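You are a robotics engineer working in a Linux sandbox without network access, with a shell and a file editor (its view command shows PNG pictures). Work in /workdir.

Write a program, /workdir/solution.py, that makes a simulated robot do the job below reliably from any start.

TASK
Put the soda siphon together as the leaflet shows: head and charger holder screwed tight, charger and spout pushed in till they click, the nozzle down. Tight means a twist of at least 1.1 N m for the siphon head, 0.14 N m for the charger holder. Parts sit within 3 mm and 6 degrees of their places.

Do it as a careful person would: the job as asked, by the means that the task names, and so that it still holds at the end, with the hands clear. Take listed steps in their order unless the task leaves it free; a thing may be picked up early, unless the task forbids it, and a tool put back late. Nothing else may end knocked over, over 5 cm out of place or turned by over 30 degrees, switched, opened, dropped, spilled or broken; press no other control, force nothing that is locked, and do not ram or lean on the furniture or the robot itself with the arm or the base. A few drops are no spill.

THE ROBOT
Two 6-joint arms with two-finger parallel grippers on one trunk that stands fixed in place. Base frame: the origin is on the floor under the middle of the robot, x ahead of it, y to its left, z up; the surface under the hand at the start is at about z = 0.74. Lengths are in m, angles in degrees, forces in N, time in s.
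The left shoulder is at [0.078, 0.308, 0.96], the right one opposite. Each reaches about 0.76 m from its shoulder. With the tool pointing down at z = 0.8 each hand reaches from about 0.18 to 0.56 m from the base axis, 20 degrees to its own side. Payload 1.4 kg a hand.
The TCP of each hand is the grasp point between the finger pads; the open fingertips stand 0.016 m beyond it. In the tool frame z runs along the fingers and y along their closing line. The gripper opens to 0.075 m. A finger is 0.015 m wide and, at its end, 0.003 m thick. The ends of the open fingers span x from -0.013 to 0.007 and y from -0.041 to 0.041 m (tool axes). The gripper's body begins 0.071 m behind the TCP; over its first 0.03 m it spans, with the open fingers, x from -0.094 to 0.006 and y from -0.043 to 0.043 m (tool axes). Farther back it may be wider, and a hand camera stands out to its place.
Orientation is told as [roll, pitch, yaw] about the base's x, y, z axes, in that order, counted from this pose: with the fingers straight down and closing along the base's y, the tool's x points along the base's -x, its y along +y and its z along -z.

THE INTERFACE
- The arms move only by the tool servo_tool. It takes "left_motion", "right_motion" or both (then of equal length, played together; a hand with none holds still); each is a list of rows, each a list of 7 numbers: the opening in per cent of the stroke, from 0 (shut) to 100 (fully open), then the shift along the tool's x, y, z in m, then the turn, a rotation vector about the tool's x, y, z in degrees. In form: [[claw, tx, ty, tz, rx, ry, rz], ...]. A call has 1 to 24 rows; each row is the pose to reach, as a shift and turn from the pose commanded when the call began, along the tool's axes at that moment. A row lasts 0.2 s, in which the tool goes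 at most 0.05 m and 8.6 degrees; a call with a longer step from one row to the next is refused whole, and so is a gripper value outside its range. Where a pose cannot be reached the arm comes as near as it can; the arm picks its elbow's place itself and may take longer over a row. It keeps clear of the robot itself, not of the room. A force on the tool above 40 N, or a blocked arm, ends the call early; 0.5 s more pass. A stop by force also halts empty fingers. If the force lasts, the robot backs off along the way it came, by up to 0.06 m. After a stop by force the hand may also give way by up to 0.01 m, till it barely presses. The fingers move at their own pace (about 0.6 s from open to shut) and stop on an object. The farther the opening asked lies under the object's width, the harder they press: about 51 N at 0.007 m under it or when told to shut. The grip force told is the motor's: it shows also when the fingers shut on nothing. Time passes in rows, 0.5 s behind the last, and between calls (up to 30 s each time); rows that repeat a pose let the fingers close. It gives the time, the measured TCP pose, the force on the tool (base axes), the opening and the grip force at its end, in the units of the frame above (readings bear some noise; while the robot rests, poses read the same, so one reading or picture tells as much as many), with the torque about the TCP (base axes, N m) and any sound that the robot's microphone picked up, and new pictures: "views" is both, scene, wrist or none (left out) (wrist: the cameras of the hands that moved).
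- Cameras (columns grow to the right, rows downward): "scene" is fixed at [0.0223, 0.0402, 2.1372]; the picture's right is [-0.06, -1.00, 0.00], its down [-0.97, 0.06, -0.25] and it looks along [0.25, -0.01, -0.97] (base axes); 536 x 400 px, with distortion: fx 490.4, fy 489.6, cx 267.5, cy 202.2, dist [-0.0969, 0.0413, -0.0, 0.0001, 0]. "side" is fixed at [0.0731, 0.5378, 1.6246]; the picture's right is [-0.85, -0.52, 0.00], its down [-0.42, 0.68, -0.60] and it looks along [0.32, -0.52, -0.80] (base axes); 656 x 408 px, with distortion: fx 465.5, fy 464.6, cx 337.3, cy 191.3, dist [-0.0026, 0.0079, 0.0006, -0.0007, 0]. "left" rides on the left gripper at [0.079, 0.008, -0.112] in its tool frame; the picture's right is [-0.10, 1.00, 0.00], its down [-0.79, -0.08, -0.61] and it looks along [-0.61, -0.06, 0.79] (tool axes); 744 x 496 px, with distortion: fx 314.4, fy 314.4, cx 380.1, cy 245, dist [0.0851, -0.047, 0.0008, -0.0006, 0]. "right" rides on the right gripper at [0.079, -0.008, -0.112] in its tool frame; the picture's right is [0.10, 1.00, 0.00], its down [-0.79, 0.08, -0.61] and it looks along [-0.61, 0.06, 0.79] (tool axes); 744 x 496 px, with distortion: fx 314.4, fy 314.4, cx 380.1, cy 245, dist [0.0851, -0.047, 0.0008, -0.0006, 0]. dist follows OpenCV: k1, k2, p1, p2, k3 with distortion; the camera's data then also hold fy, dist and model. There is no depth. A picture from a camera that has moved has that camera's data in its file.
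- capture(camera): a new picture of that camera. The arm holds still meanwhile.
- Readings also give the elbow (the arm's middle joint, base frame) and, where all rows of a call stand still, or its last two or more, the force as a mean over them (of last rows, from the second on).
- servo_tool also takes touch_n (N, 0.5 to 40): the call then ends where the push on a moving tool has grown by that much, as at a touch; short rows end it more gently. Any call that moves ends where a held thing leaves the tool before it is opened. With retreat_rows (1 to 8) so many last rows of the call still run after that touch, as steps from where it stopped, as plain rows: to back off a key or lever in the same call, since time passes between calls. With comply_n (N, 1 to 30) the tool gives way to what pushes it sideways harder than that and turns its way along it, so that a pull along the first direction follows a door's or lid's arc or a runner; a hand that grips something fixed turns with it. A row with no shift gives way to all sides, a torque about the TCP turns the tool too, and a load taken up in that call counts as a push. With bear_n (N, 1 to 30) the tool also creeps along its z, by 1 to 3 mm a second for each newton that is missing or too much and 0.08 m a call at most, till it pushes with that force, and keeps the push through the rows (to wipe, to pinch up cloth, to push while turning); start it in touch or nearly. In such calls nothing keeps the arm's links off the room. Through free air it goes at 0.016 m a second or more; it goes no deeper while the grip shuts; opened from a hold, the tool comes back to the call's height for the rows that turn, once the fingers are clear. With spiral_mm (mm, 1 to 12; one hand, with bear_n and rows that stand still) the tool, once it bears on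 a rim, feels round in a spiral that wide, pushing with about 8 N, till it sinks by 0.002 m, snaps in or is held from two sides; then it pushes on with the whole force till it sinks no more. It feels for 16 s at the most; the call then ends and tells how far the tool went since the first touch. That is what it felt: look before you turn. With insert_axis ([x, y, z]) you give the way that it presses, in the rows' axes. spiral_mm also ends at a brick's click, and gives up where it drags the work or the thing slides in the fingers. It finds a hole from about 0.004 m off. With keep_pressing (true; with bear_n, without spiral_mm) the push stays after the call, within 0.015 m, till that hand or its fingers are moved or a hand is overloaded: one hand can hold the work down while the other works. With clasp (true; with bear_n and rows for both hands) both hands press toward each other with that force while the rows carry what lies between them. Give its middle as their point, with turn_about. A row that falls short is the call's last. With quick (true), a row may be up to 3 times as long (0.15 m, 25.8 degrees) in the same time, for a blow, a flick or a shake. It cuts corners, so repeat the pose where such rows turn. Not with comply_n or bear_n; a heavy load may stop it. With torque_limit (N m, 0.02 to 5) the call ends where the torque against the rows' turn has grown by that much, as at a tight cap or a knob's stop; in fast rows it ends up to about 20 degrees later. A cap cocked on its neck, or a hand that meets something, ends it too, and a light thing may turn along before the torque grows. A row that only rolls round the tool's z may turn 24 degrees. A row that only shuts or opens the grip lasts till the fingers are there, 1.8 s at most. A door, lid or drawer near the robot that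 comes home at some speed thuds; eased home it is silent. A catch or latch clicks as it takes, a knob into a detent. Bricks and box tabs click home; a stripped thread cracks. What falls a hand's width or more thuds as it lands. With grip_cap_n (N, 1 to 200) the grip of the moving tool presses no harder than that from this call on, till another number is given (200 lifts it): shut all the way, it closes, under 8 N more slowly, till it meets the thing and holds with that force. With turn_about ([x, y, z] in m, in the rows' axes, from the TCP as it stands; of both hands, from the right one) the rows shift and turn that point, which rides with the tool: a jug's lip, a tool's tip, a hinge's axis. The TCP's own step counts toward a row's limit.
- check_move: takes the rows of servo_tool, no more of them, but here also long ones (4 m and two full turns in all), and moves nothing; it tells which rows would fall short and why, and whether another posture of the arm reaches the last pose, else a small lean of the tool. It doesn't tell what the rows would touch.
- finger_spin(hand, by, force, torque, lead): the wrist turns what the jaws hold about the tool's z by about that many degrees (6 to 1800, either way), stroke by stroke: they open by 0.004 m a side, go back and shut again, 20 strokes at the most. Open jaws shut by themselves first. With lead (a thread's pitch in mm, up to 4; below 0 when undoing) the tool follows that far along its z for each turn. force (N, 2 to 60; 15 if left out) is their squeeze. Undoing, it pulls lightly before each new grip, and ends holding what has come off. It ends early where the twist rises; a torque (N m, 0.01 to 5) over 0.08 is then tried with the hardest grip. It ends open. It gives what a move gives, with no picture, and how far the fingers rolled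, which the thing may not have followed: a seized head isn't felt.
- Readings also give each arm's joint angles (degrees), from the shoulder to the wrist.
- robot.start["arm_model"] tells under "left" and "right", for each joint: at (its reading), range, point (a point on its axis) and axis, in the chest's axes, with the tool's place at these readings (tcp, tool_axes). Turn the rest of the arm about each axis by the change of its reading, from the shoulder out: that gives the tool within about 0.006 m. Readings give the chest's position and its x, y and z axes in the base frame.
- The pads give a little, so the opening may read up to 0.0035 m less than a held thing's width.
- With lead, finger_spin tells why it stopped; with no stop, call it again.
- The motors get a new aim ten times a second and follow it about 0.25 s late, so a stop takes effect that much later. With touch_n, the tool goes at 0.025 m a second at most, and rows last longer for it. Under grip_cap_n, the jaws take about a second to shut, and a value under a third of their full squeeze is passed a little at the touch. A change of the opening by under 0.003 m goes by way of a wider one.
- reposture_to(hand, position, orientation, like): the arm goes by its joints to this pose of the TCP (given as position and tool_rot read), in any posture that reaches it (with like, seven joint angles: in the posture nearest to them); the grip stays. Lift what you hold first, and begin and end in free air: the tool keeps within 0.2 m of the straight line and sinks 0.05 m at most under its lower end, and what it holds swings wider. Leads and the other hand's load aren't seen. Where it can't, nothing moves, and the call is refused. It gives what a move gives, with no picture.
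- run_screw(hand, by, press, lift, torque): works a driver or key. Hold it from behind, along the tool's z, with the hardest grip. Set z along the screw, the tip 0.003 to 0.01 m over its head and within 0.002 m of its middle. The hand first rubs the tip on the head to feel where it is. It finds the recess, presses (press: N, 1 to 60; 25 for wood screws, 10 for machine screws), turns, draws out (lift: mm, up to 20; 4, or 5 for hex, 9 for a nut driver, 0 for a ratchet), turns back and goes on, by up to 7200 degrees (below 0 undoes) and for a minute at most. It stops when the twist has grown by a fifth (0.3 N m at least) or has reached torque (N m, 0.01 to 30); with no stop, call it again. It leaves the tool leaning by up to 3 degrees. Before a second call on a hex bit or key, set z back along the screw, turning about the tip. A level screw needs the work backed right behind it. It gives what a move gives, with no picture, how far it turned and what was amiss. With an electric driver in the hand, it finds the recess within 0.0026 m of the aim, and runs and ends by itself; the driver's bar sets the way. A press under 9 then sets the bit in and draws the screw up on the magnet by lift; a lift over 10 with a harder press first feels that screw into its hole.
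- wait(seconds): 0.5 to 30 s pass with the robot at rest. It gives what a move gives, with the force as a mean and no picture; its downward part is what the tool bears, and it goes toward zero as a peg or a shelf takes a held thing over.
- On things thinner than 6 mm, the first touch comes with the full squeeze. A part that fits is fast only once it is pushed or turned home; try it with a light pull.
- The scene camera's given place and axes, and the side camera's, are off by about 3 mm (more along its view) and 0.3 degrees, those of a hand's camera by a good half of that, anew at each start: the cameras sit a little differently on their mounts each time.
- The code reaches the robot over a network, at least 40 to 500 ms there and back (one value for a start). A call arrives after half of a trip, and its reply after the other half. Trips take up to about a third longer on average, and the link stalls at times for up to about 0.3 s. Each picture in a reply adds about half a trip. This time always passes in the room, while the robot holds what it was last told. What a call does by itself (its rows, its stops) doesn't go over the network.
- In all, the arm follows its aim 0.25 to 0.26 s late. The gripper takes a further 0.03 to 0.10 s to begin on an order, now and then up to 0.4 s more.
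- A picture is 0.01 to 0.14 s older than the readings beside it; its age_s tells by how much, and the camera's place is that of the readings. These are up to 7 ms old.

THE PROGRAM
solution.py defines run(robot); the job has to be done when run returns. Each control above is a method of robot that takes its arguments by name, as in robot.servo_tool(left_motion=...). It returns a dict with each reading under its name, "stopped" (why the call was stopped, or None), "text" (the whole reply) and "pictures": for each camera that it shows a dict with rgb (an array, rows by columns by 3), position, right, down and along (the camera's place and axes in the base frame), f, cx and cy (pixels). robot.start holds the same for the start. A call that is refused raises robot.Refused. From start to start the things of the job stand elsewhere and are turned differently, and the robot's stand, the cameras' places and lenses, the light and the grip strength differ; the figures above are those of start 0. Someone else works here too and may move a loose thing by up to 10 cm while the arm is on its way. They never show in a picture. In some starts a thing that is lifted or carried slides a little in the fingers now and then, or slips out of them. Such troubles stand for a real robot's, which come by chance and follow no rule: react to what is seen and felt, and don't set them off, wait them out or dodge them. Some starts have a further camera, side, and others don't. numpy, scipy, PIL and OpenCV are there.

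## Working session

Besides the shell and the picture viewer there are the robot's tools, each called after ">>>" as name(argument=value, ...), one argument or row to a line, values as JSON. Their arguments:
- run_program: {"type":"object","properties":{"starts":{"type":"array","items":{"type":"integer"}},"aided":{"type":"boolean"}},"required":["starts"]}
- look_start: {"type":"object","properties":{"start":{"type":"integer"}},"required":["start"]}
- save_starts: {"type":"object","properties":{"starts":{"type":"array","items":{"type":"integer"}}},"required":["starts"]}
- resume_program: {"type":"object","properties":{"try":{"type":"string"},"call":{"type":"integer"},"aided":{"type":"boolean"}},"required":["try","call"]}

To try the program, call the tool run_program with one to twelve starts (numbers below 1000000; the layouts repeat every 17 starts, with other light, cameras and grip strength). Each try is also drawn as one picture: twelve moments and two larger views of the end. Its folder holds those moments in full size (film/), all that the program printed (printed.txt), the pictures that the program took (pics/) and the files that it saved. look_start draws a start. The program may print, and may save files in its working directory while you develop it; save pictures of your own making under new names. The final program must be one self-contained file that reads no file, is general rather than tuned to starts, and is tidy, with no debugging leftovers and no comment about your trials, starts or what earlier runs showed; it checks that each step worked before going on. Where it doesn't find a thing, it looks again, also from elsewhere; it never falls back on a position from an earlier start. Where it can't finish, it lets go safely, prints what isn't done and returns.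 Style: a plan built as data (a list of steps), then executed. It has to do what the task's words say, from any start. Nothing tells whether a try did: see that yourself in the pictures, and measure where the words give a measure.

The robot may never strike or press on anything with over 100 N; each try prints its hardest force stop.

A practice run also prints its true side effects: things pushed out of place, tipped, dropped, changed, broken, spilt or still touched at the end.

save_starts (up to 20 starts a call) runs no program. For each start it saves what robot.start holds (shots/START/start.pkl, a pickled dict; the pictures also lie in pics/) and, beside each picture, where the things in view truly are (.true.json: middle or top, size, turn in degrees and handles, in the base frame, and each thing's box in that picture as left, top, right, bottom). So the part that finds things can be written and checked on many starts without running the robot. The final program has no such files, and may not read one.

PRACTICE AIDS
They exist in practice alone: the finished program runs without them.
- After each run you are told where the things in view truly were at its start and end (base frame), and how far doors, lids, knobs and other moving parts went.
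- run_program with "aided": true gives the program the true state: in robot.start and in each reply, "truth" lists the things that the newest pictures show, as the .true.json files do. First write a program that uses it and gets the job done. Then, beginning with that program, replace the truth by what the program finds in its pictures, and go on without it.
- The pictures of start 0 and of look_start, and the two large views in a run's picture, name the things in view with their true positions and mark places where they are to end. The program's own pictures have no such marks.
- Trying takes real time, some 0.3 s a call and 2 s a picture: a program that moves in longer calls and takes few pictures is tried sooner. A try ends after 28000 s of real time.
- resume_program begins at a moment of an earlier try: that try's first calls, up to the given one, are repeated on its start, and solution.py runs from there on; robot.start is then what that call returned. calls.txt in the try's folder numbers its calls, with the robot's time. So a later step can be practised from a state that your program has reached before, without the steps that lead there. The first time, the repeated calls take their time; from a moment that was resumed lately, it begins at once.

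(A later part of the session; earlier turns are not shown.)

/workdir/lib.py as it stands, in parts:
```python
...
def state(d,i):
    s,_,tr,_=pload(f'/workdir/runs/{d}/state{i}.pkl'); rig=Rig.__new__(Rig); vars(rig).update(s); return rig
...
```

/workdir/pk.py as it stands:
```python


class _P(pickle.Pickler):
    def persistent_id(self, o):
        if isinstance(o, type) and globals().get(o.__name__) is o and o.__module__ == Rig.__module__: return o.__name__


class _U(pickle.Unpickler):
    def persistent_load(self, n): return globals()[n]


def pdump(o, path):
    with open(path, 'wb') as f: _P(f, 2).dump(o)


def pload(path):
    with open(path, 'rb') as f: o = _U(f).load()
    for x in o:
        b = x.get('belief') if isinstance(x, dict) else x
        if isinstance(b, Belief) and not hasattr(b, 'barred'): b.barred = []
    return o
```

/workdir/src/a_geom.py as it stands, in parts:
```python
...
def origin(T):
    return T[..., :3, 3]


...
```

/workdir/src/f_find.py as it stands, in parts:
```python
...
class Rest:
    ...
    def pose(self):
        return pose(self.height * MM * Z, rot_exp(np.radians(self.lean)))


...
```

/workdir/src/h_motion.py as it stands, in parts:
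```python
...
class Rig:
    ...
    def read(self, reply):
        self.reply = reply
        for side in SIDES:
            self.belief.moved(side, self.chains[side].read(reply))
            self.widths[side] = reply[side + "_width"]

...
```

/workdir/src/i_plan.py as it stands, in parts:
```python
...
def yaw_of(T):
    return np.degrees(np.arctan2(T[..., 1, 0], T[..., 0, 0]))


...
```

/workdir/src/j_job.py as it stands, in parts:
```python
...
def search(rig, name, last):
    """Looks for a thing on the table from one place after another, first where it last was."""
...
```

View /workdir/runs/029_start44/film.png

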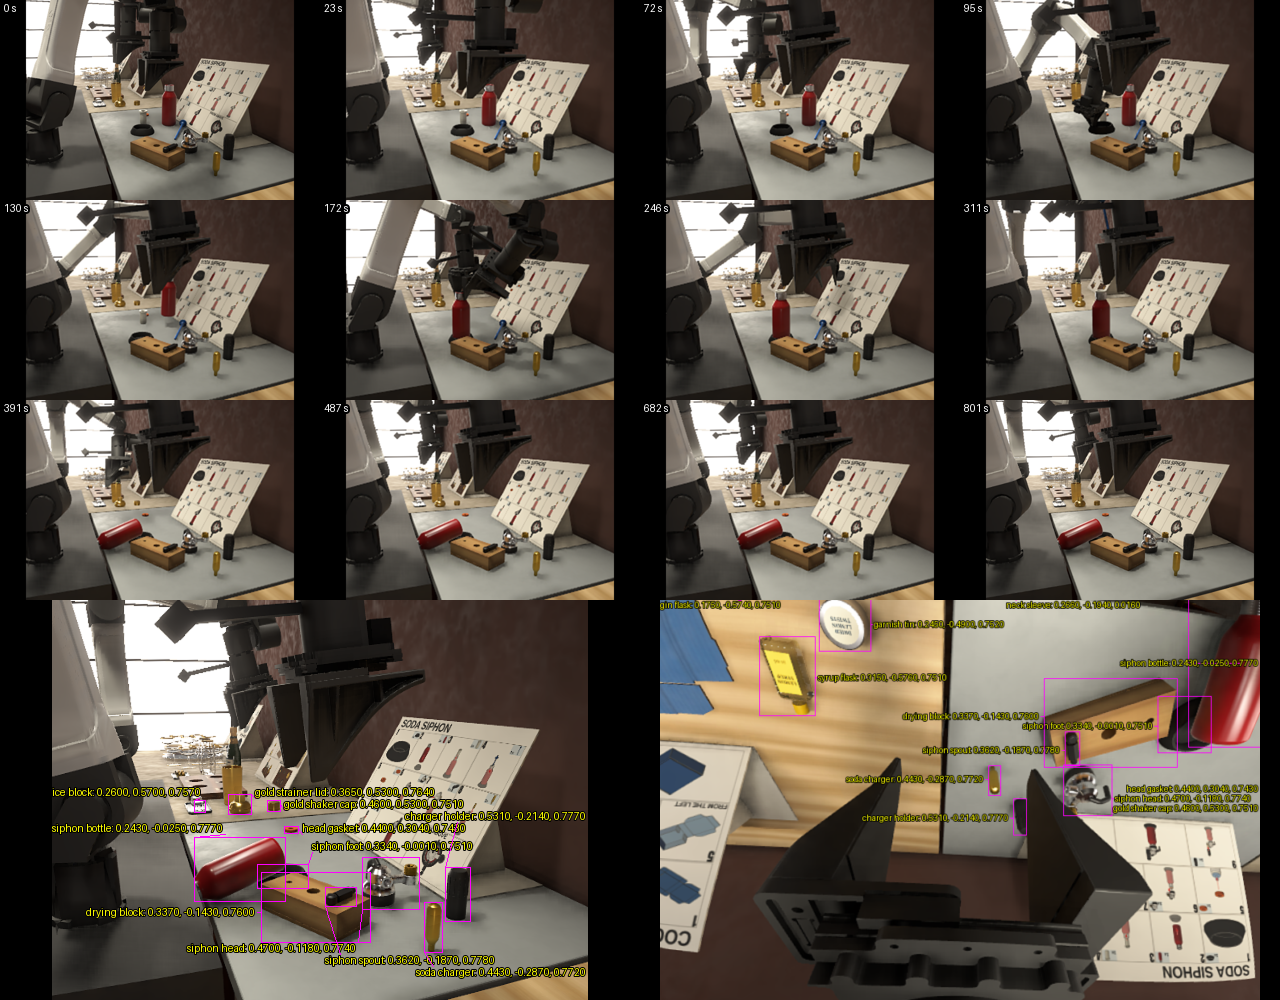

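```bash
cd /workdir; cat dv.py | head -40; python3 - <<'EOF'
import cv2,numpy as np
d='runs/029_start44/'
ims=[]
for n,(x,y) in ((142,(760,560)),(145,(760,560)),(147,(760,400)),(154,(760,560)),(155,(760,400)),(160,(760,400))):
    im=cv2.imread(d+f'v{n}.jpg'); c=im[max(y-300,0):y+300,x-250:x+250]; c=cv2.resize(c,(420,504)); cv2.putText(c,str(n),(5,20),0,.7,(0,0,255),2); ims.append(c)
cv2.imwrite('v.png',np.vstack([np.hstack(ims[:3]),np.hstack(ims[3:])]))
EOF
```

```text
import pickle,glob,numpy as np,cv2
def load(n):
    f=sorted(glob.glob(f'/workdir/runs/{int(n):03d}_*/log.pkl'))[0]
    return pickle.load(open(f,'rb'))
def pics(n,cams=('left','right')):
    st,log=load(n); out=[]
    for name,tag,kw,o in log:
        for c,p in o.get('pictures',{}).items():
            if c in cams: out.append((c,p,o,tag))
    return out
def sheet(ims,cols,name):
    ims=list(ims); H=max(i.shape[0] for i in ims); W=max(i.shape[1] for i in ims)
    ims=[np.pad(i,((0,H-i.shape[0]),(0,W-i.shape[1]),(0,0))) for i in ims]
    while len(ims)%cols: ims.append(np.zeros_like(ims[0]))
    cv2.imwrite(name,np.vstack([np.hstack(ims[i:i+cols]) for i in range(0,len(ims),cols)])[...,::-1])
def crop(im,cx,cy,w,h,s=2,flip=True):
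    x=int(np.clip(cx-w/2,0,im.shape[1]-w)); y=int(np.clip(cy-h/2,0,im.shape[0]-h))
    c=cv2.resize(im[y:y+h,x:x+w],None,fx=s,fy=s,interpolation=cv2.INTER_CUBIC)
    return np.ascontiguousarray(c[::-1,::-1]) if flip else c
def load(n,s='*'):
    f=sorted(glob.glob(f'/workdir/runs/{int(n):03d}_start{s}/log.pkl'))[0]
    return pickle.load(open(f,'rb'))
def grid(im,x0,y0,w,h,s,step=20,gamma=0.6):
    c=cv2.resize((255*(im[y0:y0+h,x0:x0+w]/255.)**gamma).astype(np.uint8),None,fx=s,fy=s,interpolation=cv2.INTER_CUBIC)
    for x in range((x0+step-1)//step*step,x0+w,step):
        for y in range((y0+step-1)//step*step,y0+h,step):
            cv2.circle(c,(int((x-x0+.5)*s),int((y-y0+.5)*s)),1,(255,0,0),-1)
        cv2.putText(c,str(x),(int((x-x0+.5)*s)-12,10),0,0.38,(0,0,255),1)
    for y in range((y0+step-1)//step*step,y0+h,step): cv2.putText(c,str(y),(0,int((y-y0+.5)*s)+4),0,0.38,(0,0,255),1)
    return c
def calls(d):
    f=open(f'/workdir/runs/{d}/calls.pkl','rb'); out=[]
    while True:
        try: out.append(pickle.load(f))
        except EOFError: return out
def plot(series,name,W=1400,h=150):
    ims=[]
    for title,ys in series:
        im=np.full((h,W,3),255,np.uint8); ys=np.atleast_2d(ys); lo,hi=ys.min(),ys.max(); hi=max(hi,lo+1e-9)
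        f=lambda y:(h-8-(y-lo)/(hi-lo)*(h-16))
```

View /workdir/v.png

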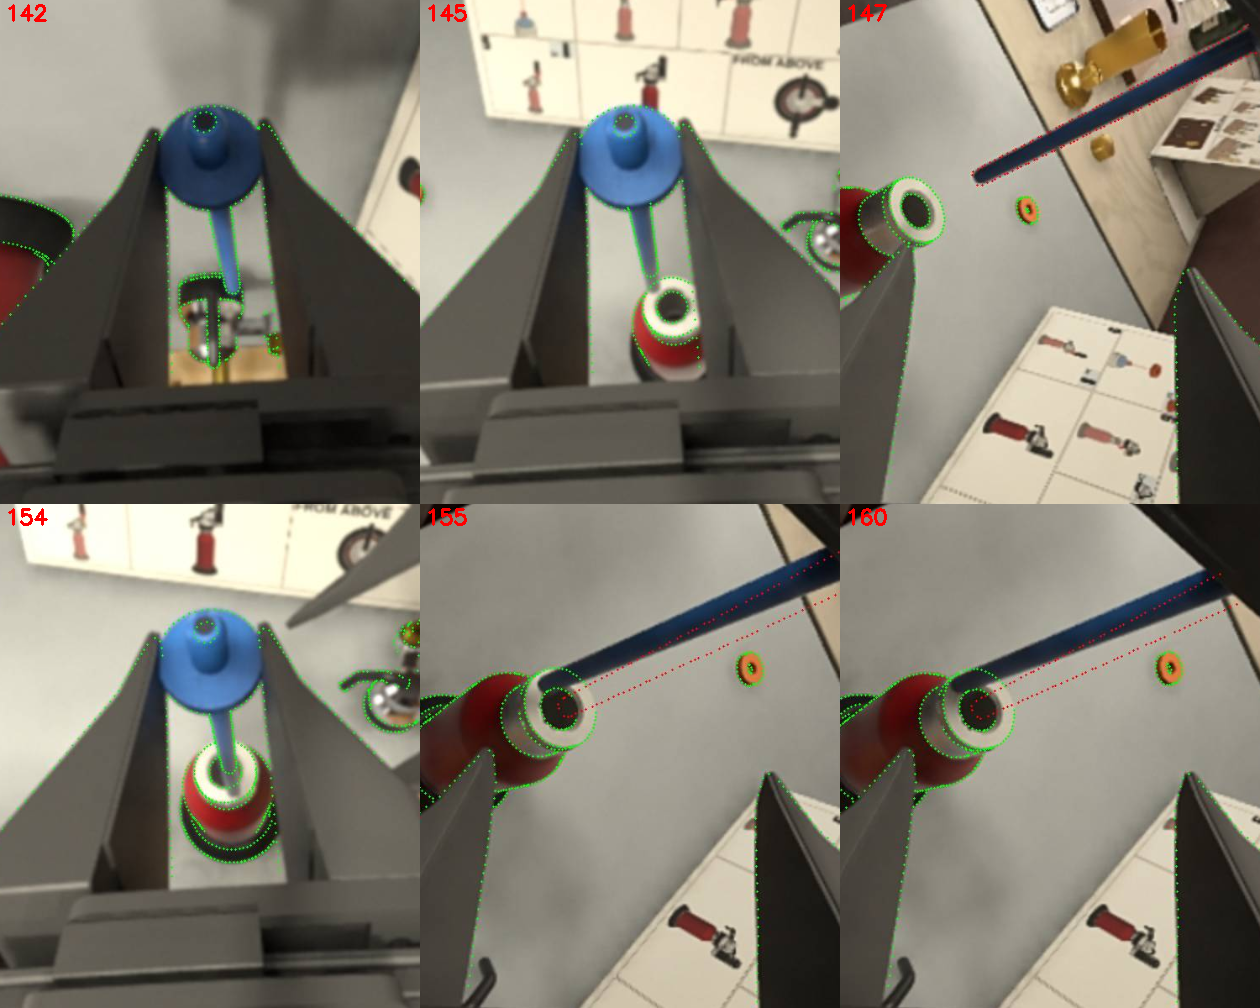

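```bash
cd /workdir; cat > t47.py <<'EOF'
import re,glob,sys,collections
S=collections.defaultdict(list)
for f in sorted(sum((glob.glob(f'runs/{r}_*/log.txt') for r in sys.argv[1:]),[])):
    L=open(f).read().split('\n'); held=None; seq=''
    for i,l in enumerate(L):
        m=re.search(r'TAKE (\w+) (\w)',l)
        if m: held,side=m.groups(); seq=''; pushed=False
        if l.startswith('== ') and held:
            S[held].append(f[5:8]+'_'+f.split('start')[1][:-8]+':'+seq); held=None
        if held and 'PUSH' in l: seq+='P '
        m=re.search(r'LOOK (\w) (\S*) (.*)',l)
        if m and held and m[1]!=side and i+1<len(L) and 'in hand' in L[i+1]:
            k=re.search(held[:4]+r'([+?!])([\d.]+)/(\d+)',m[3]); seq+=(k[1]+k[2][2:]+'/'+k[3] if k else '-')+' '
for k,v in S.items():
    print(k)
    for s in v: print('   ',s)
EOF
python3 t47.py 027 028 029
```

```text
foot
    027_0:
    027_2:
    027_5:
    028_20:
    028_24:
    029_20:
    029_21:
    029_35:
    029_44:
bottle
    027_0:+41/2 +45/1 !12/3 +44/1 +48/1 P +46/1 P 
    027_13:+45/2 +50/1 P +40/1 P 
    027_2:+63/3 +69/1 P +71/1 P 
    027_5:+42/2 +47/1 P +46/1 P 
    028_20:+46/2 +54/1 P +54/1 P 
    028_21:+56/1 +57/1 +58/1 P +56/1 P 
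    028_24:+47/2 +45/1 +47/1 P +41/1 P 
    028_28:+53/2 +57/1 +59/1 +58/1 P +57/1 P 
    029_20:+45/1 +54/1 +47/2 +49/1 P +46/1 P 
    029_21:+50/2 +51/2 +48/2 P +46/1 P 
    029_35:+53/3 +62/1 P +61/2 P 
    029_44:+52/2 +57/2 P +56/1 P 
sleeve
    027_0:+46/0 +48/1 P +35/1 P 
    027_13:+49/1 +54/2 P +42/1 P 
    027_2:+49/1 +49/0 P +37/1 P 
    027_5:
    028_20:+60/1 +72/1 P +73/0 P 
    028_21:+52/1 +50/1 +48/1 P +38/0 P 
    028_24:+48/1 +53/1 +51/1 P +40/1 P 
    028_28:+52/1 +51/0 P +36/1 P 
    029_20:+43/1 +42/1 P +35/1 P 
    029_21:+69/2 +63/1 P +64/1 P 
    029_35:+73/1 +78/1 P +73/1 P 
    029_44:+69/1 +55/0 P +40/0 P 
tube
    027_0:+56/4 +27/4 +37/2 P +36/2 P 
    027_13:+65/2 +68/1 P +68/1 P 
    027_2:+66/1 +58/1 P +62/1 P 
    028_20:+60/1 +49/0 P +46/1 P 
    028_21:+56/5 +52/1 +54/1 P +46/2 P 
    028_24:+55/5 +56/4 P +47/3 P 
    028_28:+59/2 +54/1 P +49/1 P 
    029_20:+34/3 +27/1 P +28/1 P 
    029_21:+56/2 +49/1 +54/1 P +52/1 P 
    029_35:+70/4 +56/1 P +53/2 P 
    029_44:!65/6 !25/6 ?11/4 ?12/2 P !09/1 P 
gasket
    027_0:+54/1 +45/1 +44/1 P +35/0 P 
    027_13:+64/1 +51/1 P +50/0 P 
    027_2:+31/0 ?13/0 P ?06/0 P 
    028_20:+42/2 +26/1 ?20/0 P +31/0 P 
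    028_21:+61/1 +64/0 +65/1 P +61/0 P 
    028_24:+71/1 +66/1 P +58/1 P 
    028_28:- P - P 
    029_20:+41/1 +34/0 +37/1 P +32/0 P 
    029_21:- - P - P 
    029_35:+80/1 +76/1 +78/0 P +75/0 P 
head
    027_0:+50/1 +49/1 P +51/1 P P 
    027_13:+43/2 +41/1 P +48/1 P P 
    027_2:+46/3 +41/1 +41/1 +42/1 P +52/2 +54/1 P +54/1 P P 
    028_20:
    028_21:+44/2 +47/2 P +45/1 P P 
    028_24:+42/1 +45/1 P +44/1 P P 
    028_28:+46/2 +47/1 P +46/1 P P 
    029_20:+45/2 +46/1 P +44/1 P P 
    029_21:+41/2 +47/1 +46/1 P +45/1 P P 
    029_35:+45/2 +41/1 P +43/1 P P 
spout
    027_0:+24/1 P - 
    027_13:- +38/1 P - 
    028_21:+41/1 P +48/0 
    028_24:+32/0 P - 
    028_28:+32/0 P - 
    029_21:+33/0 P - 
    029_35:+31/0 P - 
charger
    027_0:+40/3 P +42/1 P +43/1 P +43/1 P +39/1 P +44/1 P 
    027_13:+47/2 +47/1 P +48/2 P +28/2 
    028_21:+49/2 +53/1 P +58/0 +50/1 P +42/1 
    028_24:+51/1 P +44/0 
    028_28:+47/2 P +40/0 
    029_21:+45/2 P +34/1 
    029_35:+44/1 P +44/1 
holder
    027_13:- - P - P 
    028_21:- - P - P 
    028_24:- P - P 
    028_28:- P - P 
    029_21:- P - P 
    029_35:- P - P 
```

```bash
cd /workdir; sed -n '/^== step 9/,/#40[0-9]/p' runs/029_start20/log.txt | grep -v "go miss" | sed 's/ T\[[^]]*\]//; s/  */ /g' | cut -c1-170 | head -50; grep -n "def loosen" -A14 src/d_belief.py
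```

```text
== step 9 fit ['spout'] after call 370 real 1059s cpu 143
 #371 792s servo r n14 p[ 251.5 -350.4 1001.1] F[3.1 0.3 2.5] w55.8/0 
 #372 798s servo l n24 p[374. -44.8 910.7] F[-6.2 1.7 1.3] w69.6/0 
 #373 LOOK l bottle=True left+0.57/1 bott+0.47/1 foot+0.69/3 bloc?0.28/1 char+0.63/2 head+0.48/2
 #374 801s servo l n8 p[347.6 -82.2 900.4] F[ 7.6 -0.5 -3. ] w69.6/0 
 #375 LOOK l bottle=True left+0.61/1 bott+0.35/3 foot+0.67/2 bloc?0.20/1 char+0.46/1 head+0.38/2
 #376 804s servo l n7 p[342.8 -92.2 900.4] F[ 8. -0.9 -3.1] w69.6/0 
 #377 805s servo l n4 p[342.7 -92.7 906.5] F[ 7.9 -0.9 -2.9] w69.6/0 
 #378 807s servo l n3 p[342. -93.9 909.3] F[ 7.9 -1.1 -3. ] w69.6/0 
 #379 808s servo l n3 p[342. -93.8 909.3] F[ 5.7 -0.7 -3. ] w69.6/0 
 trim False in 3 miss [-1.3 -0.1 -0.7] 0.3deg
 #380 809s servo l n2 p[342.5 -94.3 909.5] F[ 7.4 -1.4 -0.7] w50.2/60 
 #381 LOOK l left+0.50/1 bloc?0.12/1 head+0.38/1
 #382 811s servo l n2 p[341.7 -93.9 907.7] F[ 7.7 -0.9 -3.3] w69.1/0 
 #383 814s servo l n10 p[361.4 -62. 921.5] F[-8.1 0.5 2. ] w69.1/0 
 #384 LOOK l left+0.57/1 bott+0.49/1 foot+0.69/1 bloc?0.23/0 char+0.59/1 head+0.44/1
!! TROUBLE after call 384: there is no place to put the spout down < fit free_place
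 foot on None [343.6 -92.9 740. ] tilt 0.1 yaw -152 true [0.347, -0.091, 0.751] z[0.74, 0.762] tilt 0 yaw 23.0
 bottle on foot [-0.3 0. 5.5] tilt 0.1 yaw -81 true [0.348, -0.091, 0.827] z[0.745, 0.91] tilt 0 yaw 83.0
 sleeve on bottle [ -0.8 0.3 115.4] tilt 0.2 yaw -48 true [0.348, -0.091, 0.888] z[0.86, 0.916] tilt 0 yaw -150.0
 tube on sleeve [ 0.3 -0.9 -93.9] tilt 0.5 yaw -108 true [0.347, -0.091, 0.851] z[0.766, 0.937] tilt 0 yaw -134.0
 gasket on tube [ -0.1 -0.4 155.1] tilt 0.6 yaw -63 true [0.347, -0.09, 0.924] z[0.921, 0.928] tilt 0 yaw 57.0
 head on bottle [ 0.2 0.2 154.4] tilt 0.9 yaw -32 true [0.371, -0.09, 0.932] z[0.898, 0.967] tilt 0 yaw -32.0
 #385 818s servo l n5 p[372.7 -47.7 927.7] F[-8.7 -0.3 1.6] w69.1/0 
 #386 LOOK l bottle=True left+0.47/1 bott+0.53/1 foot+0.64/1 bloc?0.26/0 char+0.62/1 head+0.43/1
 #387 821s servo l n9 p[352.3 -82.7 907.9] F[ 8.2 -1.1 -2.9] w69.1/0 
 #388 LOOK l bottle=True left+0.58/1 bott+0.38/1 foot+0.63/1 bloc?0.21/0 char+0.64/1 head+0.39/1
 #389 823s servo l n6 p[343.7 -92.7 907.2] F[ 8.1 -0.8 -2.7] w69.1/0 
 #390 825s servo l n4 p[343.6 -92.8 907.3] F[ 6.7 -0.4 -2.8] w69.1/0 
 #391 826s servo l n4 p[343.8 -93.2 911.1] F[ 7.9 -1.1 -2.8] w69.1/0 
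 trim True in 2 miss [ 0.1 -0.3 1.1] 0.6deg
 #392 828s servo l n2 p[343.4 -93.3 911.6] F[ 8.1 -1.4 -0.4] w50.5/60 
 #393 LOOK l left+0.43/1 bloc?0.67/6 head+0.39/1
 #394 830s servo l n2 p[344. -92.8 911. ] F[ 0.1 -0. -0.1] w69.4/0 
 #395 833s servo l n10 p[362.4 -61.3 925.8] F[-8.8 0.2 1.8] w69.4/0 
 #396 LOOK l left+0.58/1 bott+0.48/1 foot+0.68/1 bloc?0.25/0 char+0.62/0 head+0.44/1
!! TROUBLE after call 396: there is no place to put the spout down < fit free_place
 foot on None [343.2 -93.3 740. ] tilt 0.3 yaw -151 true [0.347, -0.091, 0.751] z[0.74, 0.762] tilt 0 yaw 23.0
 bottle on foot [-0.4 0.1 5.5] tilt 0.3 yaw -81 true [0.348, -0.091, 0.827] z[0.745, 0.91] tilt 0 yaw 83.0
 sleeve on bottle [ -0.8 0.3 115.4] tilt 0.2 yaw -47 true [0.347, -0.091, 0.888] z[0.86, 0.916] tilt 0 yaw -150.0
 tube on sleeve [ 0.3 -0.9 -93.9] tilt 0.5 yaw -107 true [0.347, -0.091, 0.851] z[0.766, 0.937] tilt 0 yaw -134.0
 gasket on tube [ -0.1 -0.5 155.1] tilt 0.6 yaw -63 true [0.347, -0.091, 0.924] z[0.921, 0.928] tilt 0 yaw 57.0
 head on bottle [ 0.1 0.3 154.5] tilt 0.9 yaw -32 true [0.371, -0.09, 0.932] z[0.898, 0.967] tilt 0 yaw -32.0
 #397 837s servo l n4 p[371.2 -47.6 927.4] F[-8.6 0.2 1.5] w69.4/0 
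 #398 LOOK l bottle=True left+0.58/1 bott+0.52/0 foot+0.65/1 bloc?0.27/0 char+0.62/0 head+0.43/0
 #399 840s servo l n9 p[351. -82.6 908.9] F[ 8. -0.5 -2.2] w69.4/0 
 #400 LOOK l bottle=True left+0.55/1 bott+0.37/1 foot+0.64/1 bloc?0.20/0 char+0.62/1 head+0.40/1
155:    def loosen(self, name, cov, point=(0, 0, 0)):
156-        """The thing may have moved about this point of it; cov is given in its parent's axes."""
157-        M = np.eye(6) if self.local[name].ndim == 1 else carry(-rotate(axes(self.local[name]), point))
158-        self.P[self.slot[name], self.slot[name]] += M @ cov @ M.T
159-
160-    def attach(self, name, parent):
161-        """From now on the thing moves with this parent."""
162-        local, J = self.relative(name, parent)
163-        M = np.eye(len(self.P))
164-        M[self.slot[name]] = J
165-        self.P = M @ self.P @ M.T
166-        self.parent[name], self.local[name] = parent, local
167-
168-    def update(self, J, information, pull):
169-        """Takes in a measurement with the cost (J x)' information (J x) / 2 - pull' (J x)."""
```

```bash
cd /workdir; for r in 027_start0 028_start21 028_start24 029_start20 029_start35 028_start28; do echo $r; sed -n '/^== step 4/,/^== step 5/p' runs/$r/log.txt | grep -B1 "tube in hand\|PUSH" | grep -v "^--\|servo" | sed 's/  */ /g' | awk '/LOOK/{s=$3; match($0,/tube[+?!][0-9.\/]+/); t=substr($0,RSTART,RLENGTH)} /in hand/{match($0,/ax \[[^]]*\]/); a=substr($0,RSTART,RLENGTH); match($0,/sd.*/); print "  ",s,t,a,substr($0,RSTART)} /PUSH/{print}' | tail -12; done
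```

```text
027_start0
   l tube+0.54/1 ax [ 49.4 0.2 -29. ] sd [19.1 5.8 3. ] ERR [-0.8 0.8 -1.3] tilt 85/85
   l tube+0.49/1 ax [ 47.7 0.6 -31.8] sd [2.2 1.4 1.3] ERR [-3.4 -4.8 -2.7] tilt 3/1
   r tube+0.56/4 ax [ 49.1 0.2 -29.6] sd [0.9 1. 0.7] ERR [-1.1 -1.2 0.4] tilt 1/1
   l tube+0.53/2 ax [ 48.8 0.5 -30.1] sd [1.8 1.2 1.4] ERR [-4. -6.5 -7.6] tilt 1/1
   r tube+0.27/4 ax [ 49.5 0.5 -28.8] sd [0.9 0.9 0.9] ERR [-3. -2.7 -4.6] tilt 1/1
   l tube+0.43/1 ax [ 49.5 0.3 -28.8] sd [0.8 0.6 0.9] ERR [-2.4 -3.5 -4.4] tilt 0/0
   r tube+0.37/2 ax [ 49.6 0.4 -28.8] sd [0.6 0.7 0.7] ERR [-2.5 -2.4 -3.7] tilt 1/0
 PUSH tube calls 1 miss [ 1.4 -1.5 0.3] to seat [ 1.5 1.4 141.3]
   l tube+0.41/1 ax [ 48.9 0.5 -29.8] sd [1.7 1.1 0.8] ERR [-2.7 -3.9 -4. ] tilt 2/1
   r tube+0.36/2 ax [ 49.4 0.4 -29. ] sd [0.9 0.9 0.7] ERR [-2.3 -1.8 -3.5] tilt 1/1
 PUSH tube calls 2 miss [ 1.2 -1. 3.7] to seat [ 1. 1.3 12.7]
028_start21
   r tube+0.74/2 ax [-46.4 -0.3 -33.6] sd [38. 21.9 6.5] ERR [ -2.5 -1.7 -10.3] tilt 80/86
   r tube+0.46/1 ax [-46.9 -0. -32.9] sd [4. 3.6 1.3] ERR [10.2 2.8 1. ] tilt 1/6
   l tube+0.56/5 ax [-49.3 0.3 -29.1] sd [1.4 1.8 1. ] ERR [ 1.4 -1.3 0.2] tilt 6/6
   r tube+0.36/1 ax [-49.3 0.3 -29.1] sd [1.2 1.2 1.1] ERR [ 1.1 -0.9 0.1] tilt 1/1
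   l tube+0.52/1 ax [-49.4 0.3 -29.1] sd [1. 1. 1.] ERR [ 1. -1.1 -0.1] tilt 1/1
   r tube+0.44/1 ax [-49.4 0.3 -29.1] sd [1. 1. 1.] ERR [ 0.8 -1. 0.6] tilt 1/0
   l tube+0.54/1 ax [-49.4 0.3 -29. ] sd [0.8 0.9 1. ] ERR [ 0.6 -1.2 0.4] tilt 1/0
 PUSH tube calls 1 miss [-0.4 0.1 -0.3] to seat [ -0.4 0.1 141.7]
   r tube+0.42/1 ax [-48.8 0.3 -30. ] sd [2. 1.7 1. ] ERR [ 3.1 -0.5 0.3] tilt 1/0
   l tube+0.46/2 ax [-49.4 0.4 -29.1] sd [1. 1. 1.] ERR [ 1.6 -1.2 0. ] tilt 1/0
 PUSH tube calls 2 miss [-0.7 3.1 -1.6] to seat [-1.4 2.8 7.4]
028_start24
   l tube+0.81/3 ax [-46.9 -0.6 -32.9] sd [ 7.5 14.2 4. ] ERR [-2.4 4.9 -9.6] tilt 81/85
   l tube+0.40/1 ax [-47.5 -0.4 -32.1] sd [3.2 4.1 1.1] ERR [11.2 0.5 1.6] tilt 1/5
   r tube+0.55/5 ax [-49.3 -0.7 -29.2] sd [2. 1.4 0.8] ERR [3. 4.4 0.7] tilt 5/5
   l tube+0.60/2 ax [-48.5 -0.6 -30.6] sd [2.1 3.9 1. ] ERR [10.8 2.4 1.9] tilt 2/0
   r tube+0.56/4 ax [-49.5 -0.6 -28.8] sd [1.2 1.3 0.8] ERR [3.1 4.5 1.6] tilt 1/0
 PUSH tube calls 1 miss [-0.1 -0.8 -0.3] to seat [ -0.8 0.3 141.7]
   l tube+0.55/2 ax [-48.6 -0.5 -30.3] sd [1.6 2.2 0.9] ERR [5.8 2.9 1.4] tilt 2/0
   r tube+0.47/3 ax [-49.4 -0.6 -29.1] sd [1.1 1.2 0.8] ERR [3.2 4.3 1.1] tilt 0/0
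 PUSH tube calls 2 miss [ 0.6 -2.4 1.1] to seat [-2.5 0. 10.1]
029_start20
   r tube+0.48/1 ax [54.5 1.5 17.8] sd [1.6 6.9 2.1] ERR [-1.3 -1.2 -1.5] tilt 84/86
   r tube+0.82/1 ax [53.9 0.5 19.4] sd [ 8.2 20.7 3.2] ERR [ 0.6 1.4 -0.8] tilt 88/88
   l tube+0.77/2 ax [-55.8 0.5 -13. ] sd [ 8.6 21.1 4.1] ERR [ 2.3 0.4 -6.9] tilt 84/87
   l tube+0.55/1 ax [-55.4 0.6 -14.6] sd [3.3 4.2 1.2] ERR [-4.1 -7.9 2. ] tilt 1/3
   r tube+0.34/3 ax [-56. 0.6 -12.2] sd [0.9 2.1 0.9] ERR [-2.6 -3.5 2.8] tilt 2/3
   l tube+0.42/1 ax [-56. 0.5 -12. ] sd [0.8 1.9 1. ] ERR [-2.6 -3.1 4.1] tilt 1/3
   r tube+0.27/1 ax [-56. 0.5 -12. ] sd [0.6 1.7 0.9] ERR [-2.6 -3.1 3.8] tilt 1/3
 PUSH tube calls 1 miss [-0. -1.4 1.1] to seat [ 1. -1. 143.1]
   l tube+0.42/0 ax [-55.9 0.5 -12.4] sd [1.6 3.4 1. ] ERR [-1.9 -3.6 1.5] tilt 0/2
   r tube+0.28/1 ax [-56. 0.5 -12.1] sd [0.6 2.1 0.9] ERR [-1.3 -2.9 2.5] tilt 1/2
 PUSH tube calls 2 miss [-2.7 -0.8 2.3] to seat [-1.4 -2.5 11.4]
029_start35
   r tube+0.69/2 ax [-27.9 0.7 -50. ] sd [ 1.9 17.6 1.4] ERR [-0.1 1. -1.3] tilt 21/22
   r tube+0.53/1 ax [-27. 0.6 -50.6] sd [2.9 3.3 1. ] ERR [ 4.7 3.2 -1.7] tilt 2/1
   l tube+0.70/4 ax [-28.4 0.8 -49.7] sd [0.9 0.7 0.8] ERR [ 1.3 -1.3 -0.1] tilt 0/1
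   r tube+0.49/1 ax [-28.5 0.8 -49.7] sd [0.9 0.8 0.7] ERR [ 1.7 -0.9 -0.3] tilt 0/1
   l tube+0.56/1 ax [-28.5 0.8 -49.7] sd [0.8 0.5 0.7] ERR [ 1.4 -0.2 -0.2] tilt 0/1
 PUSH tube calls 1 miss [-1. 0.1 -0.6] to seat [ 0.6 0.8 141.4]
   r tube+0.48/1 ax [-28. 0.7 -50. ] sd [0.8 2.5 0.6] ERR [2.2 0.9 0.5] tilt 0/0
   l tube+0.53/2 ax [-28.6 0.7 -49.7] sd [0.7 0.7 0.6] ERR [ 1. -0.2 1. ] tilt 0/0
 PUSH tube calls 2 miss [-1.2 -0.2 -0.3] to seat [0.5 1.1 8.7]
028_start28
   r tube+0.52/2 ax [ 43.5 -0.3 -37.2] sd [ 5.6 20.2 2.9] ERR [ 1.7 2. -1.8] tilt 85/86
   r tube+0.38/0 ax [ 43.7 -0.3 -37.1] sd [1. 1.3 1.4] ERR [ 1.3 0.3 -2.8] tilt 1/1
   l tube+0.59/2 ax [ 43.7 -0.1 -37.1] sd [0.7 1.1 0.8] ERR [-0. -0.4 0.6] tilt 1/1
   r tube+0.35/1 ax [ 43.6 -0.2 -37.1] sd [0.5 0.8 0.8] ERR [ 0.6 -0.5 0. ] tilt 0/0
   l tube+0.54/1 ax [ 43.7 -0.2 -37.1] sd [0.5 0.8 0.7] ERR [ 0.4 -0.9 0.1] tilt 0/0
 PUSH tube calls 1 miss [-1.4 1.4 0.4] to seat [ -1.4 1.4 142.4]
   r tube+0.35/1 ax [ 43.6 -0.3 -37.2] sd [0.8 1. 0.8] ERR [ 0.4 -0.5 -0.3] tilt 0/0
   l tube+0.49/1 ax [ 43.6 -0.2 -37.2] sd [0.6 1. 0.6] ERR [ 0.2 -0.7 -0.2] tilt 0/0
 PUSH tube calls 2 miss [-6.6 1. -1.8] to seat [-6.6 1. 7.2]
```

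```bash
cd /workdir; python3 - <<'EOF'
from lib import *
rig=state('029_start20','9_384'); b=rig.belief
for n in ('spout','block','charger','holder'): T=b.pose(n); print(n,origin(T)*1000,yaw_of(T),T[:3,2],b.parent[n])
for i in (1,2,8): 
    b=state('029_start20',i).belief
    for n in ('spout','block'): T=b.pose(n); print(i,n,origin(T)*1000,yaw_of(T),T[:3,2])
EOF
grep -o "LOOK . .*spou[^ ]*" runs/029_start20/log.txt | awk '{print $2,$NF}' | tr '\n' ' '; grep -o "LOOK . .*bloc[^ ]*" runs/029_start20/log.txt | awk '{print $2,$NF}' | tr '\n' ' '
```

```text
spout [229.75 440.91 747.98] 0.20557298587767306 [ 0.   -0.98  0.21] None
block [ 214.62 -275.8   740.09] 96.47515108592691 [-0.  0.  1.] None
charger [ 437.66 -345.67  739.82] -0.0016692783384989838 [-0.  0.  1.] None
holder [ 437.67 -145.76  739.93] -0.0063430656516993145 [-0.  0.  1.] None
r spou?0.12/1 r spou?0.06/0 l spou!0.01/0 l spou!0.01/0 l spou!0.01/0 l spou!0.01/0 l spou!0.01/0 l spou!0.01/0 r spou?0.21/1 r spou?0.22/1 r spou?0.24/1 r spou?0.17/1 r spou?0.21/0 r spou+0.33/2 r spou?0.21/1 r spou?0.23/1 r spou?0.20/0 r spou+0.26/1 r spou?0.24/1 r spou?0.22/0 r bloc?0.75/6 r bloc+0.32/1 r bloc?0.25/1 r bloc+0.36/1 l bloc+0.45/1 r bloc+0.36/1 l bloc+0.45/1 r bloc+0.35/1 l bloc+0.45/0 r bloc+0.37/1 l bloc+0.45/1 r bloc+0.36/1 l bloc+0.45/0 r bloc+0.41/2 l bloc+0.44/1 r bloc?0.21/1 r bloc?0.24/1 r bloc?0.24/1 r bloc+0.34/4 l bloc!0.16/1 r bloc+0.36/3 l bloc?0.17/1 r bloc+0.40/3 l bloc!0.16/1 r bloc+0.39/2 l bloc!0.15/1 r bloc+0.33/1 r bloc?0.26/0 r bloc?0.18/0 r bloc?0.18/0 r bloc?0.19/0 r bloc?0.19/0 l bloc?0.24/1 l bloc+0.42/1 l bloc?0.10/1 l bloc!0.12/1 r bloc?0.29/1 l bloc?0.19/0 r bloc?0.29/2 l bloc?0.19/1 r bloc?0.28/1 l bloc?0.17/2 r bloc?0.27/1 l bloc?0.22/1 r bloc?0.24/1 r bloc+0.38/2 l bloc!0.14/1 r bloc+0.38/1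 l bloc!0.14/0 r bloc+0.38/1 l bloc!0.12/0 r bloc+0.39/3 l bloc!0.14/0 l bloc?0.13/0 l bloc?0.06/0 l bloc?0.09/0 r bloc+0.38/2 r bloc?0.17/1 r bloc?0.21/1 r bloc+0.45/2 r bloc+0.37/3 r bloc?0.17/1 r bloc!0.13/1 r bloc+0.35/4 r bloc+0.35/2 r bloc?0.27/1 l bloc?0.14/1 r bloc!0.70/7 r bloc?0.21/1 l bloc?0.28/1 l bloc?0.20/1 l bloc?0.12/1 l bloc?0.23/0 l bloc?0.26/0 l bloc?0.21/0 l bloc?0.67/6 l bloc?0.25/0 l bloc?0.27/0 l bloc?0.20/0 l bloc+0.56/5 l bloc+0.68/2 l bloc+0.69/1 l bloc+0.65/1 l bloc+0.71/2 l bloc+0.68/1 l bloc+0.69/0 l bloc+0.65/0 l bloc+0.61/0 l bloc+0.71/1 l bloc+0.69/0 l bloc+0.67/0 l bloc+0.44/1 l bloc+0.70/1 Traceback (most recent call last):
  File "<stdin>", line 6, in <module>
  File "/workdir/src/d_belief.py", line 121, in pose
    return self.pose(self.parent[name]) @ self.local[name]
                     ~~~~~~~~~~~^^^^^^
KeyError: 'spout'
```

```bash
cd /workdir; grep -v "go miss" runs/029_start20/log.txt | sed 's/ T\[[^]]*\]//; s/  */ /g; s/F\[.*//' | cut -c1-150 | head -64 | tail -50; python3 - <<'EOF'
from lib import *
for run in ('029_start20','028_start20'):
  for i in (1,2):
    r=state(run,i); b=r.belief; print(run,i,list(r.missing))
    for n in ('spout','block'):
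        if n in b.local: T=b.pose(n); print('  ',n,origin(T)*1000,yaw_of(T),T[:3,2])
EOF
```

```text
== step 1 place_foot [] after call 20 real 51s cpu 16
 #21 46s servo r n9 p[ 263.5 -213.6 985.9] 
 #23 49s servo r n5 p[ 218. -200.9 949.6] 
 TAKE foot right cost 0.9 grip (0, 35.6, 16) tilt 14 up 0.0
 #25 59s servo r n24 p[419.3 -19. 822.7] 
 #26 60s servo r n1 p[419.8 -18.8 822.9] 
 #27 LOOK r foot=False righ+0.54/1 foot!0.04/0 slee+0.67/1 spou?0.12/1
 #28 62s servo r n6 p[412.8 -25.7 854.7] 
!! TROUBLE after call 28: the foot is not where it was < place_foot move take grasp
 #29 64s servo r n8 p[411.9 -25.8 943.6] 
 #30 66s servo r n6 p[376.2 -38.6 956.4] 
 #32 68s servo r n3 p[370.4 -19.7 962.4] 
 TAKE foot left cost 0.9 grip (0, 35.6, 16) tilt 14 up 0.0
 #34 75s servo r n24 p[ 258. -347.4 1001.4] 
 #35 76s servo r n3 p[ 248.2 -350.2 1000.8] 
 #36 80s servo l n19 p[420. 5.8 820.4] 
 #37 LOOK l foot=True left+0.50/1 foot+0.70/1 hold+0.84/2 char+0.72/1 head+0.52/1
 #38 83s servo l n6 p[418. -1.5 780.4] 
 #39 LOOK l foot=True left+0.58/1 foot+0.72/2 hold+0.86/2 char+0.72/2 head+0.55/1
 #40 84s servo l n4 p[414.1 -5.6 768. ] 
 trim True in 0 miss [0.2 0.3 0.9] 0.2deg
 #41 86s servo l n2 p[413.9 -5.4 767.6] 
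 #42 88s servo l n6 p[409.7 -3. 798.3] 
 #43 LOOK l foot=True left+0.58/1 foot+0.69/1 slee+0.76/1 hold+0.86/1 char+0.72/0 head+0.56/1
 foot in hand [ 0. 37.2 19.1] ax [ 0.1 -13.9 -55.6]
 #44 91s servo l n9 p[ 354.7 -121.3 830.9] 
 #45 92s servo l n5 p[ 358.5 -123.9 803.4] 
 #46 LOOK l foot=True left+0.46/1 foot+0.73/0 slee+0.71/1 hold+0.81/2 char+0.65/0 head+0.45/1
 foot in hand [ 0.1 37.1 19.2] ax [ 0.1 -13.8 -55.6]
 #47 94s servo l n6 p[ 355.7 -126.1 772.1] 
 #48 96s servo l n3 p[ 355.9 -127.1 767.8] 
 #49 97s servo l n2 p[ 356.5 -128.6 768.2] 
 #50 99s servo l n6 p[ 348.1 -119.9 796.2] 
 #51 LOOK l foot=True left+0.53/1 foot+0.71/1 slee+0.68/1 hold+0.82/1 char+0.66/1 head+0.46/1
 foot on None [340.2 -99.5 740. ] tilt 0.0 yaw -150 true [0.344, -0.097, 0.751] z[0.74, 0.762] tilt 0 yaw 55.0
== step 2 fit ['bottle'] after call 51 real 105s cpu 25
 TAKE bottle right cost 0.0 grip (0, 0, 154) tilt 0 up 0.0
 #52 105s servo l n23 p[ 248.9 348.2 1003. ] 
 #53 110s servo r n24 p[314.3 -52.5 971.6] 
 #54 112s servo r n7 p[264.4 30.6 955.1] 
 #55 LOOK r bottle=True righ+0.41/1 bott+0.42/1 gask+0.78/1 bloc?0.75/6 tube+0.72/0 slee+0.77/1
 #56 115s servo r n6 p[263.7 31.7 910.7] 
 #57 LOOK r bottle=True righ+0.46/1 bott+0.43/1 gask+0.82/1 bloc+0.32/1 tube+0.73/0 slee+0.76/1 spou?0.06/0
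 #58 119s servo r n4 p[263.7 29.7 898.8] 
 #59 120s servo r n3 p[263.2 29.5 896.6] 
 #60 121s servo r n3 p[263.8 31.3 899.9] 
 trim True in 2 miss [ 0.3 -0.1 -0.2] 0.1deg
 #61 122s servo r n2 p[263.4 32.1 900.7] 
 #62 125s servo r n8 p[261.6 29.9 935.7] 
 #63 LOOK r bottle=True righ+0.38/1 bott+0.40/1 gask+0.79/1 bloc?0.25/1 tube+0.74/1 slee+0.73/0
029_start20 1 ['spout']
   block [ 215.17 -277.01  740.01] 96.51858038171683 [-0.  0.  1.]
029_start20 2 []
   spout [242.16  32.3  748.06] 95.36000723378811 [-0.97 -0.09  0.21]
   block [ 214.46 -276.59  740.01] 96.6150267812825 [-0.  0.  1.]
028_start20 1 ['spout']
   block [ 215.64 -276.4   740.01] 96.57794683250985 [-0.  0.  1.]
028_start20 2 []
   spout [243.57  32.03 748.06] 95.41023517298967 [-0.97 -0.09  0.21]
   block [ 218.8  -278.12  739.99] 96.22919010388453 [-0.  0.  1.]
```

```bash
cd /workdir; cat t4.py; sed -n 1,56p src/d_belief.py | grep -v "^$" | head -60
```

```text
from t3 import *
def centre(b,n):
    T=b.pose(n); c={'head':(19.5e-3,12.8e-3,.034),'spout':(-.0155,0,-.0095),'leaflet':(.085,0,.13)}.get(n,SHAPES[n].centre); return apply(T,np.array(c))
def report(b,T):
    ns=[n for n in b.things() if n in T]; A=np.array([centre(b,n)[:2] for n in ns]); B=np.array([T[n]['centre'][:2] for n in ns]); w=np.array([n not in('leaflet','tube','spout') for n in ns])
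    for _ in range(3):
        a,bb=A[w]-A[w].mean(0),B[w]-B[w].mean(0); th=np.arctan2((a[:,0]*bb[:,1]-a[:,1]*bb[:,0]).sum(),(a*bb).sum()); R=np.array([[np.cos(th),-np.sin(th)],[np.sin(th),np.cos(th)]])
        E=norm((A-A[w].mean(0))@R.T+B[w].mean(0)-B)*1000; w=w&(E<max(5,2*np.median(E[w])))
    return f"shift {(B[w].mean(0)-A[w].mean(0))*1000} {np.degrees(th):.1f} "+' '.join(f'{n[:4]} {e:.1f}' for n,e in zip(ns,E))+' MISSING '*(len(b.things())<11)+' '.join(n for n in SHAPES if n not in b.local)
def survey(s,run=6):
    st,ch,S,T=shots(s,run); b=Belief(ch); W={h:0.075 for h in SIDES}; e=Eyes(b,W,{}); sh=[]
    for h,p,q,o in S:
        for g in SIDES: b.moved(g,q[g])
        sh.append(Shot(e,h,p))
    read_survey(e,sh); return e,sh,T
if __name__=='__main__':
  for s in map(int,sys.argv[1:]):
    t0=time.time(); e,sh,T=survey(s); print(s,f'{time.time()-t0:.0f}s',report(e.belief,T))
# ---------------------------------------------------------------- what is known of the poses
TABLE = 0.74
MOUNT = pose(np.array([79.1, -8, -112]) * MM,
             orthonormal(np.array([[0.0979, 0.9952, 0], [-0.7871, 0.0772, -0.6119], [-0.609, 0.0601, 0.7909]]).T))
MOUNTS = {"right": MOUNT, "left": np.diag([1, -1, 1, 1]) @ MOUNT @ np.diag([-1, 1, 1, 1])}
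BACKLASH = np.radians([-0.13, -0.04, -0.01, 0, -0.06, -0.08])
WANDER = spread(0.8, 0.15)
class Belief:
    """One Kalman filter over the arms' errors and the poses of all things.
    Each entry has six numbers. A pose is held against its parent: the room (None), a hand or another thing.
    A hand is its arm's base, the joints with their offsets and sag, a wander that changes with the posture,
    and the tool's own offset."""
    def __init__(self, chains):
        self.chains = chains
        kinds = ("", " base", " offset", " sag", " wander", " camera")
        names = [side + kind for side in SIDES for kind in kinds] + list(SHAPES)
        self.slot = {name: slice(6 * i, 6 * i + 6) for i, name in enumerate(names)}
        self.P = np.zeros((6 * len(names),) * 2)
        self.parent, self.local, self.hands, self.barred = {}, {}, {}, []
        self.q = {side: chains[side].zero for side in SIDES}
        self.heading = {side: np.zeros(6) for side in SIDES}
        for side in SIDES:
            self.put(side + " base", pose(chains[side].points[0], turn(Y, -0.95)), spread(8, 0.5))
            self.put(side + " offset", np.zeros(6), spread(np.radians(0.35) / MM, 3.5))
            self.put(side + " sag", np.radians([0, 1.1, 0, 4, 9, 0]), np.diag(np.radians([0, 0.8, 0.8, 3, 5, 0]) ** 2))
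            self.put(side + " wander", np.zeros(6), WANDER)
            self.put(side, pose(np.array([1.2, 0, -2]) * MM), spread(2, 0.3))
            self.put(side + " camera", MOUNTS[side], spread(1.5, 0.25), side)
        self.first_doubt = self.P.copy()
    def put(self, name, local, cov, parent=None):
        self.forget(name)
        self.parent[name], self.local[name] = parent, local
        self.P[self.slot[name], self.slot[name]] = cov
    def forget(self, name):
        self.P[self.slot[name]] = self.P[:, self.slot[name]] = 0
        self.local.pop(name, None)
        self.parent.pop(name, None)
    def things(self):
        return [name for name in SHAPES if name in self.local]
    def root(self, name):
        """The hand that carries a thing, or else the thing that stands on the table under it."""
        while name not in SIDES and self.parent[name]:
            name = self.parent[name]
        return name
```

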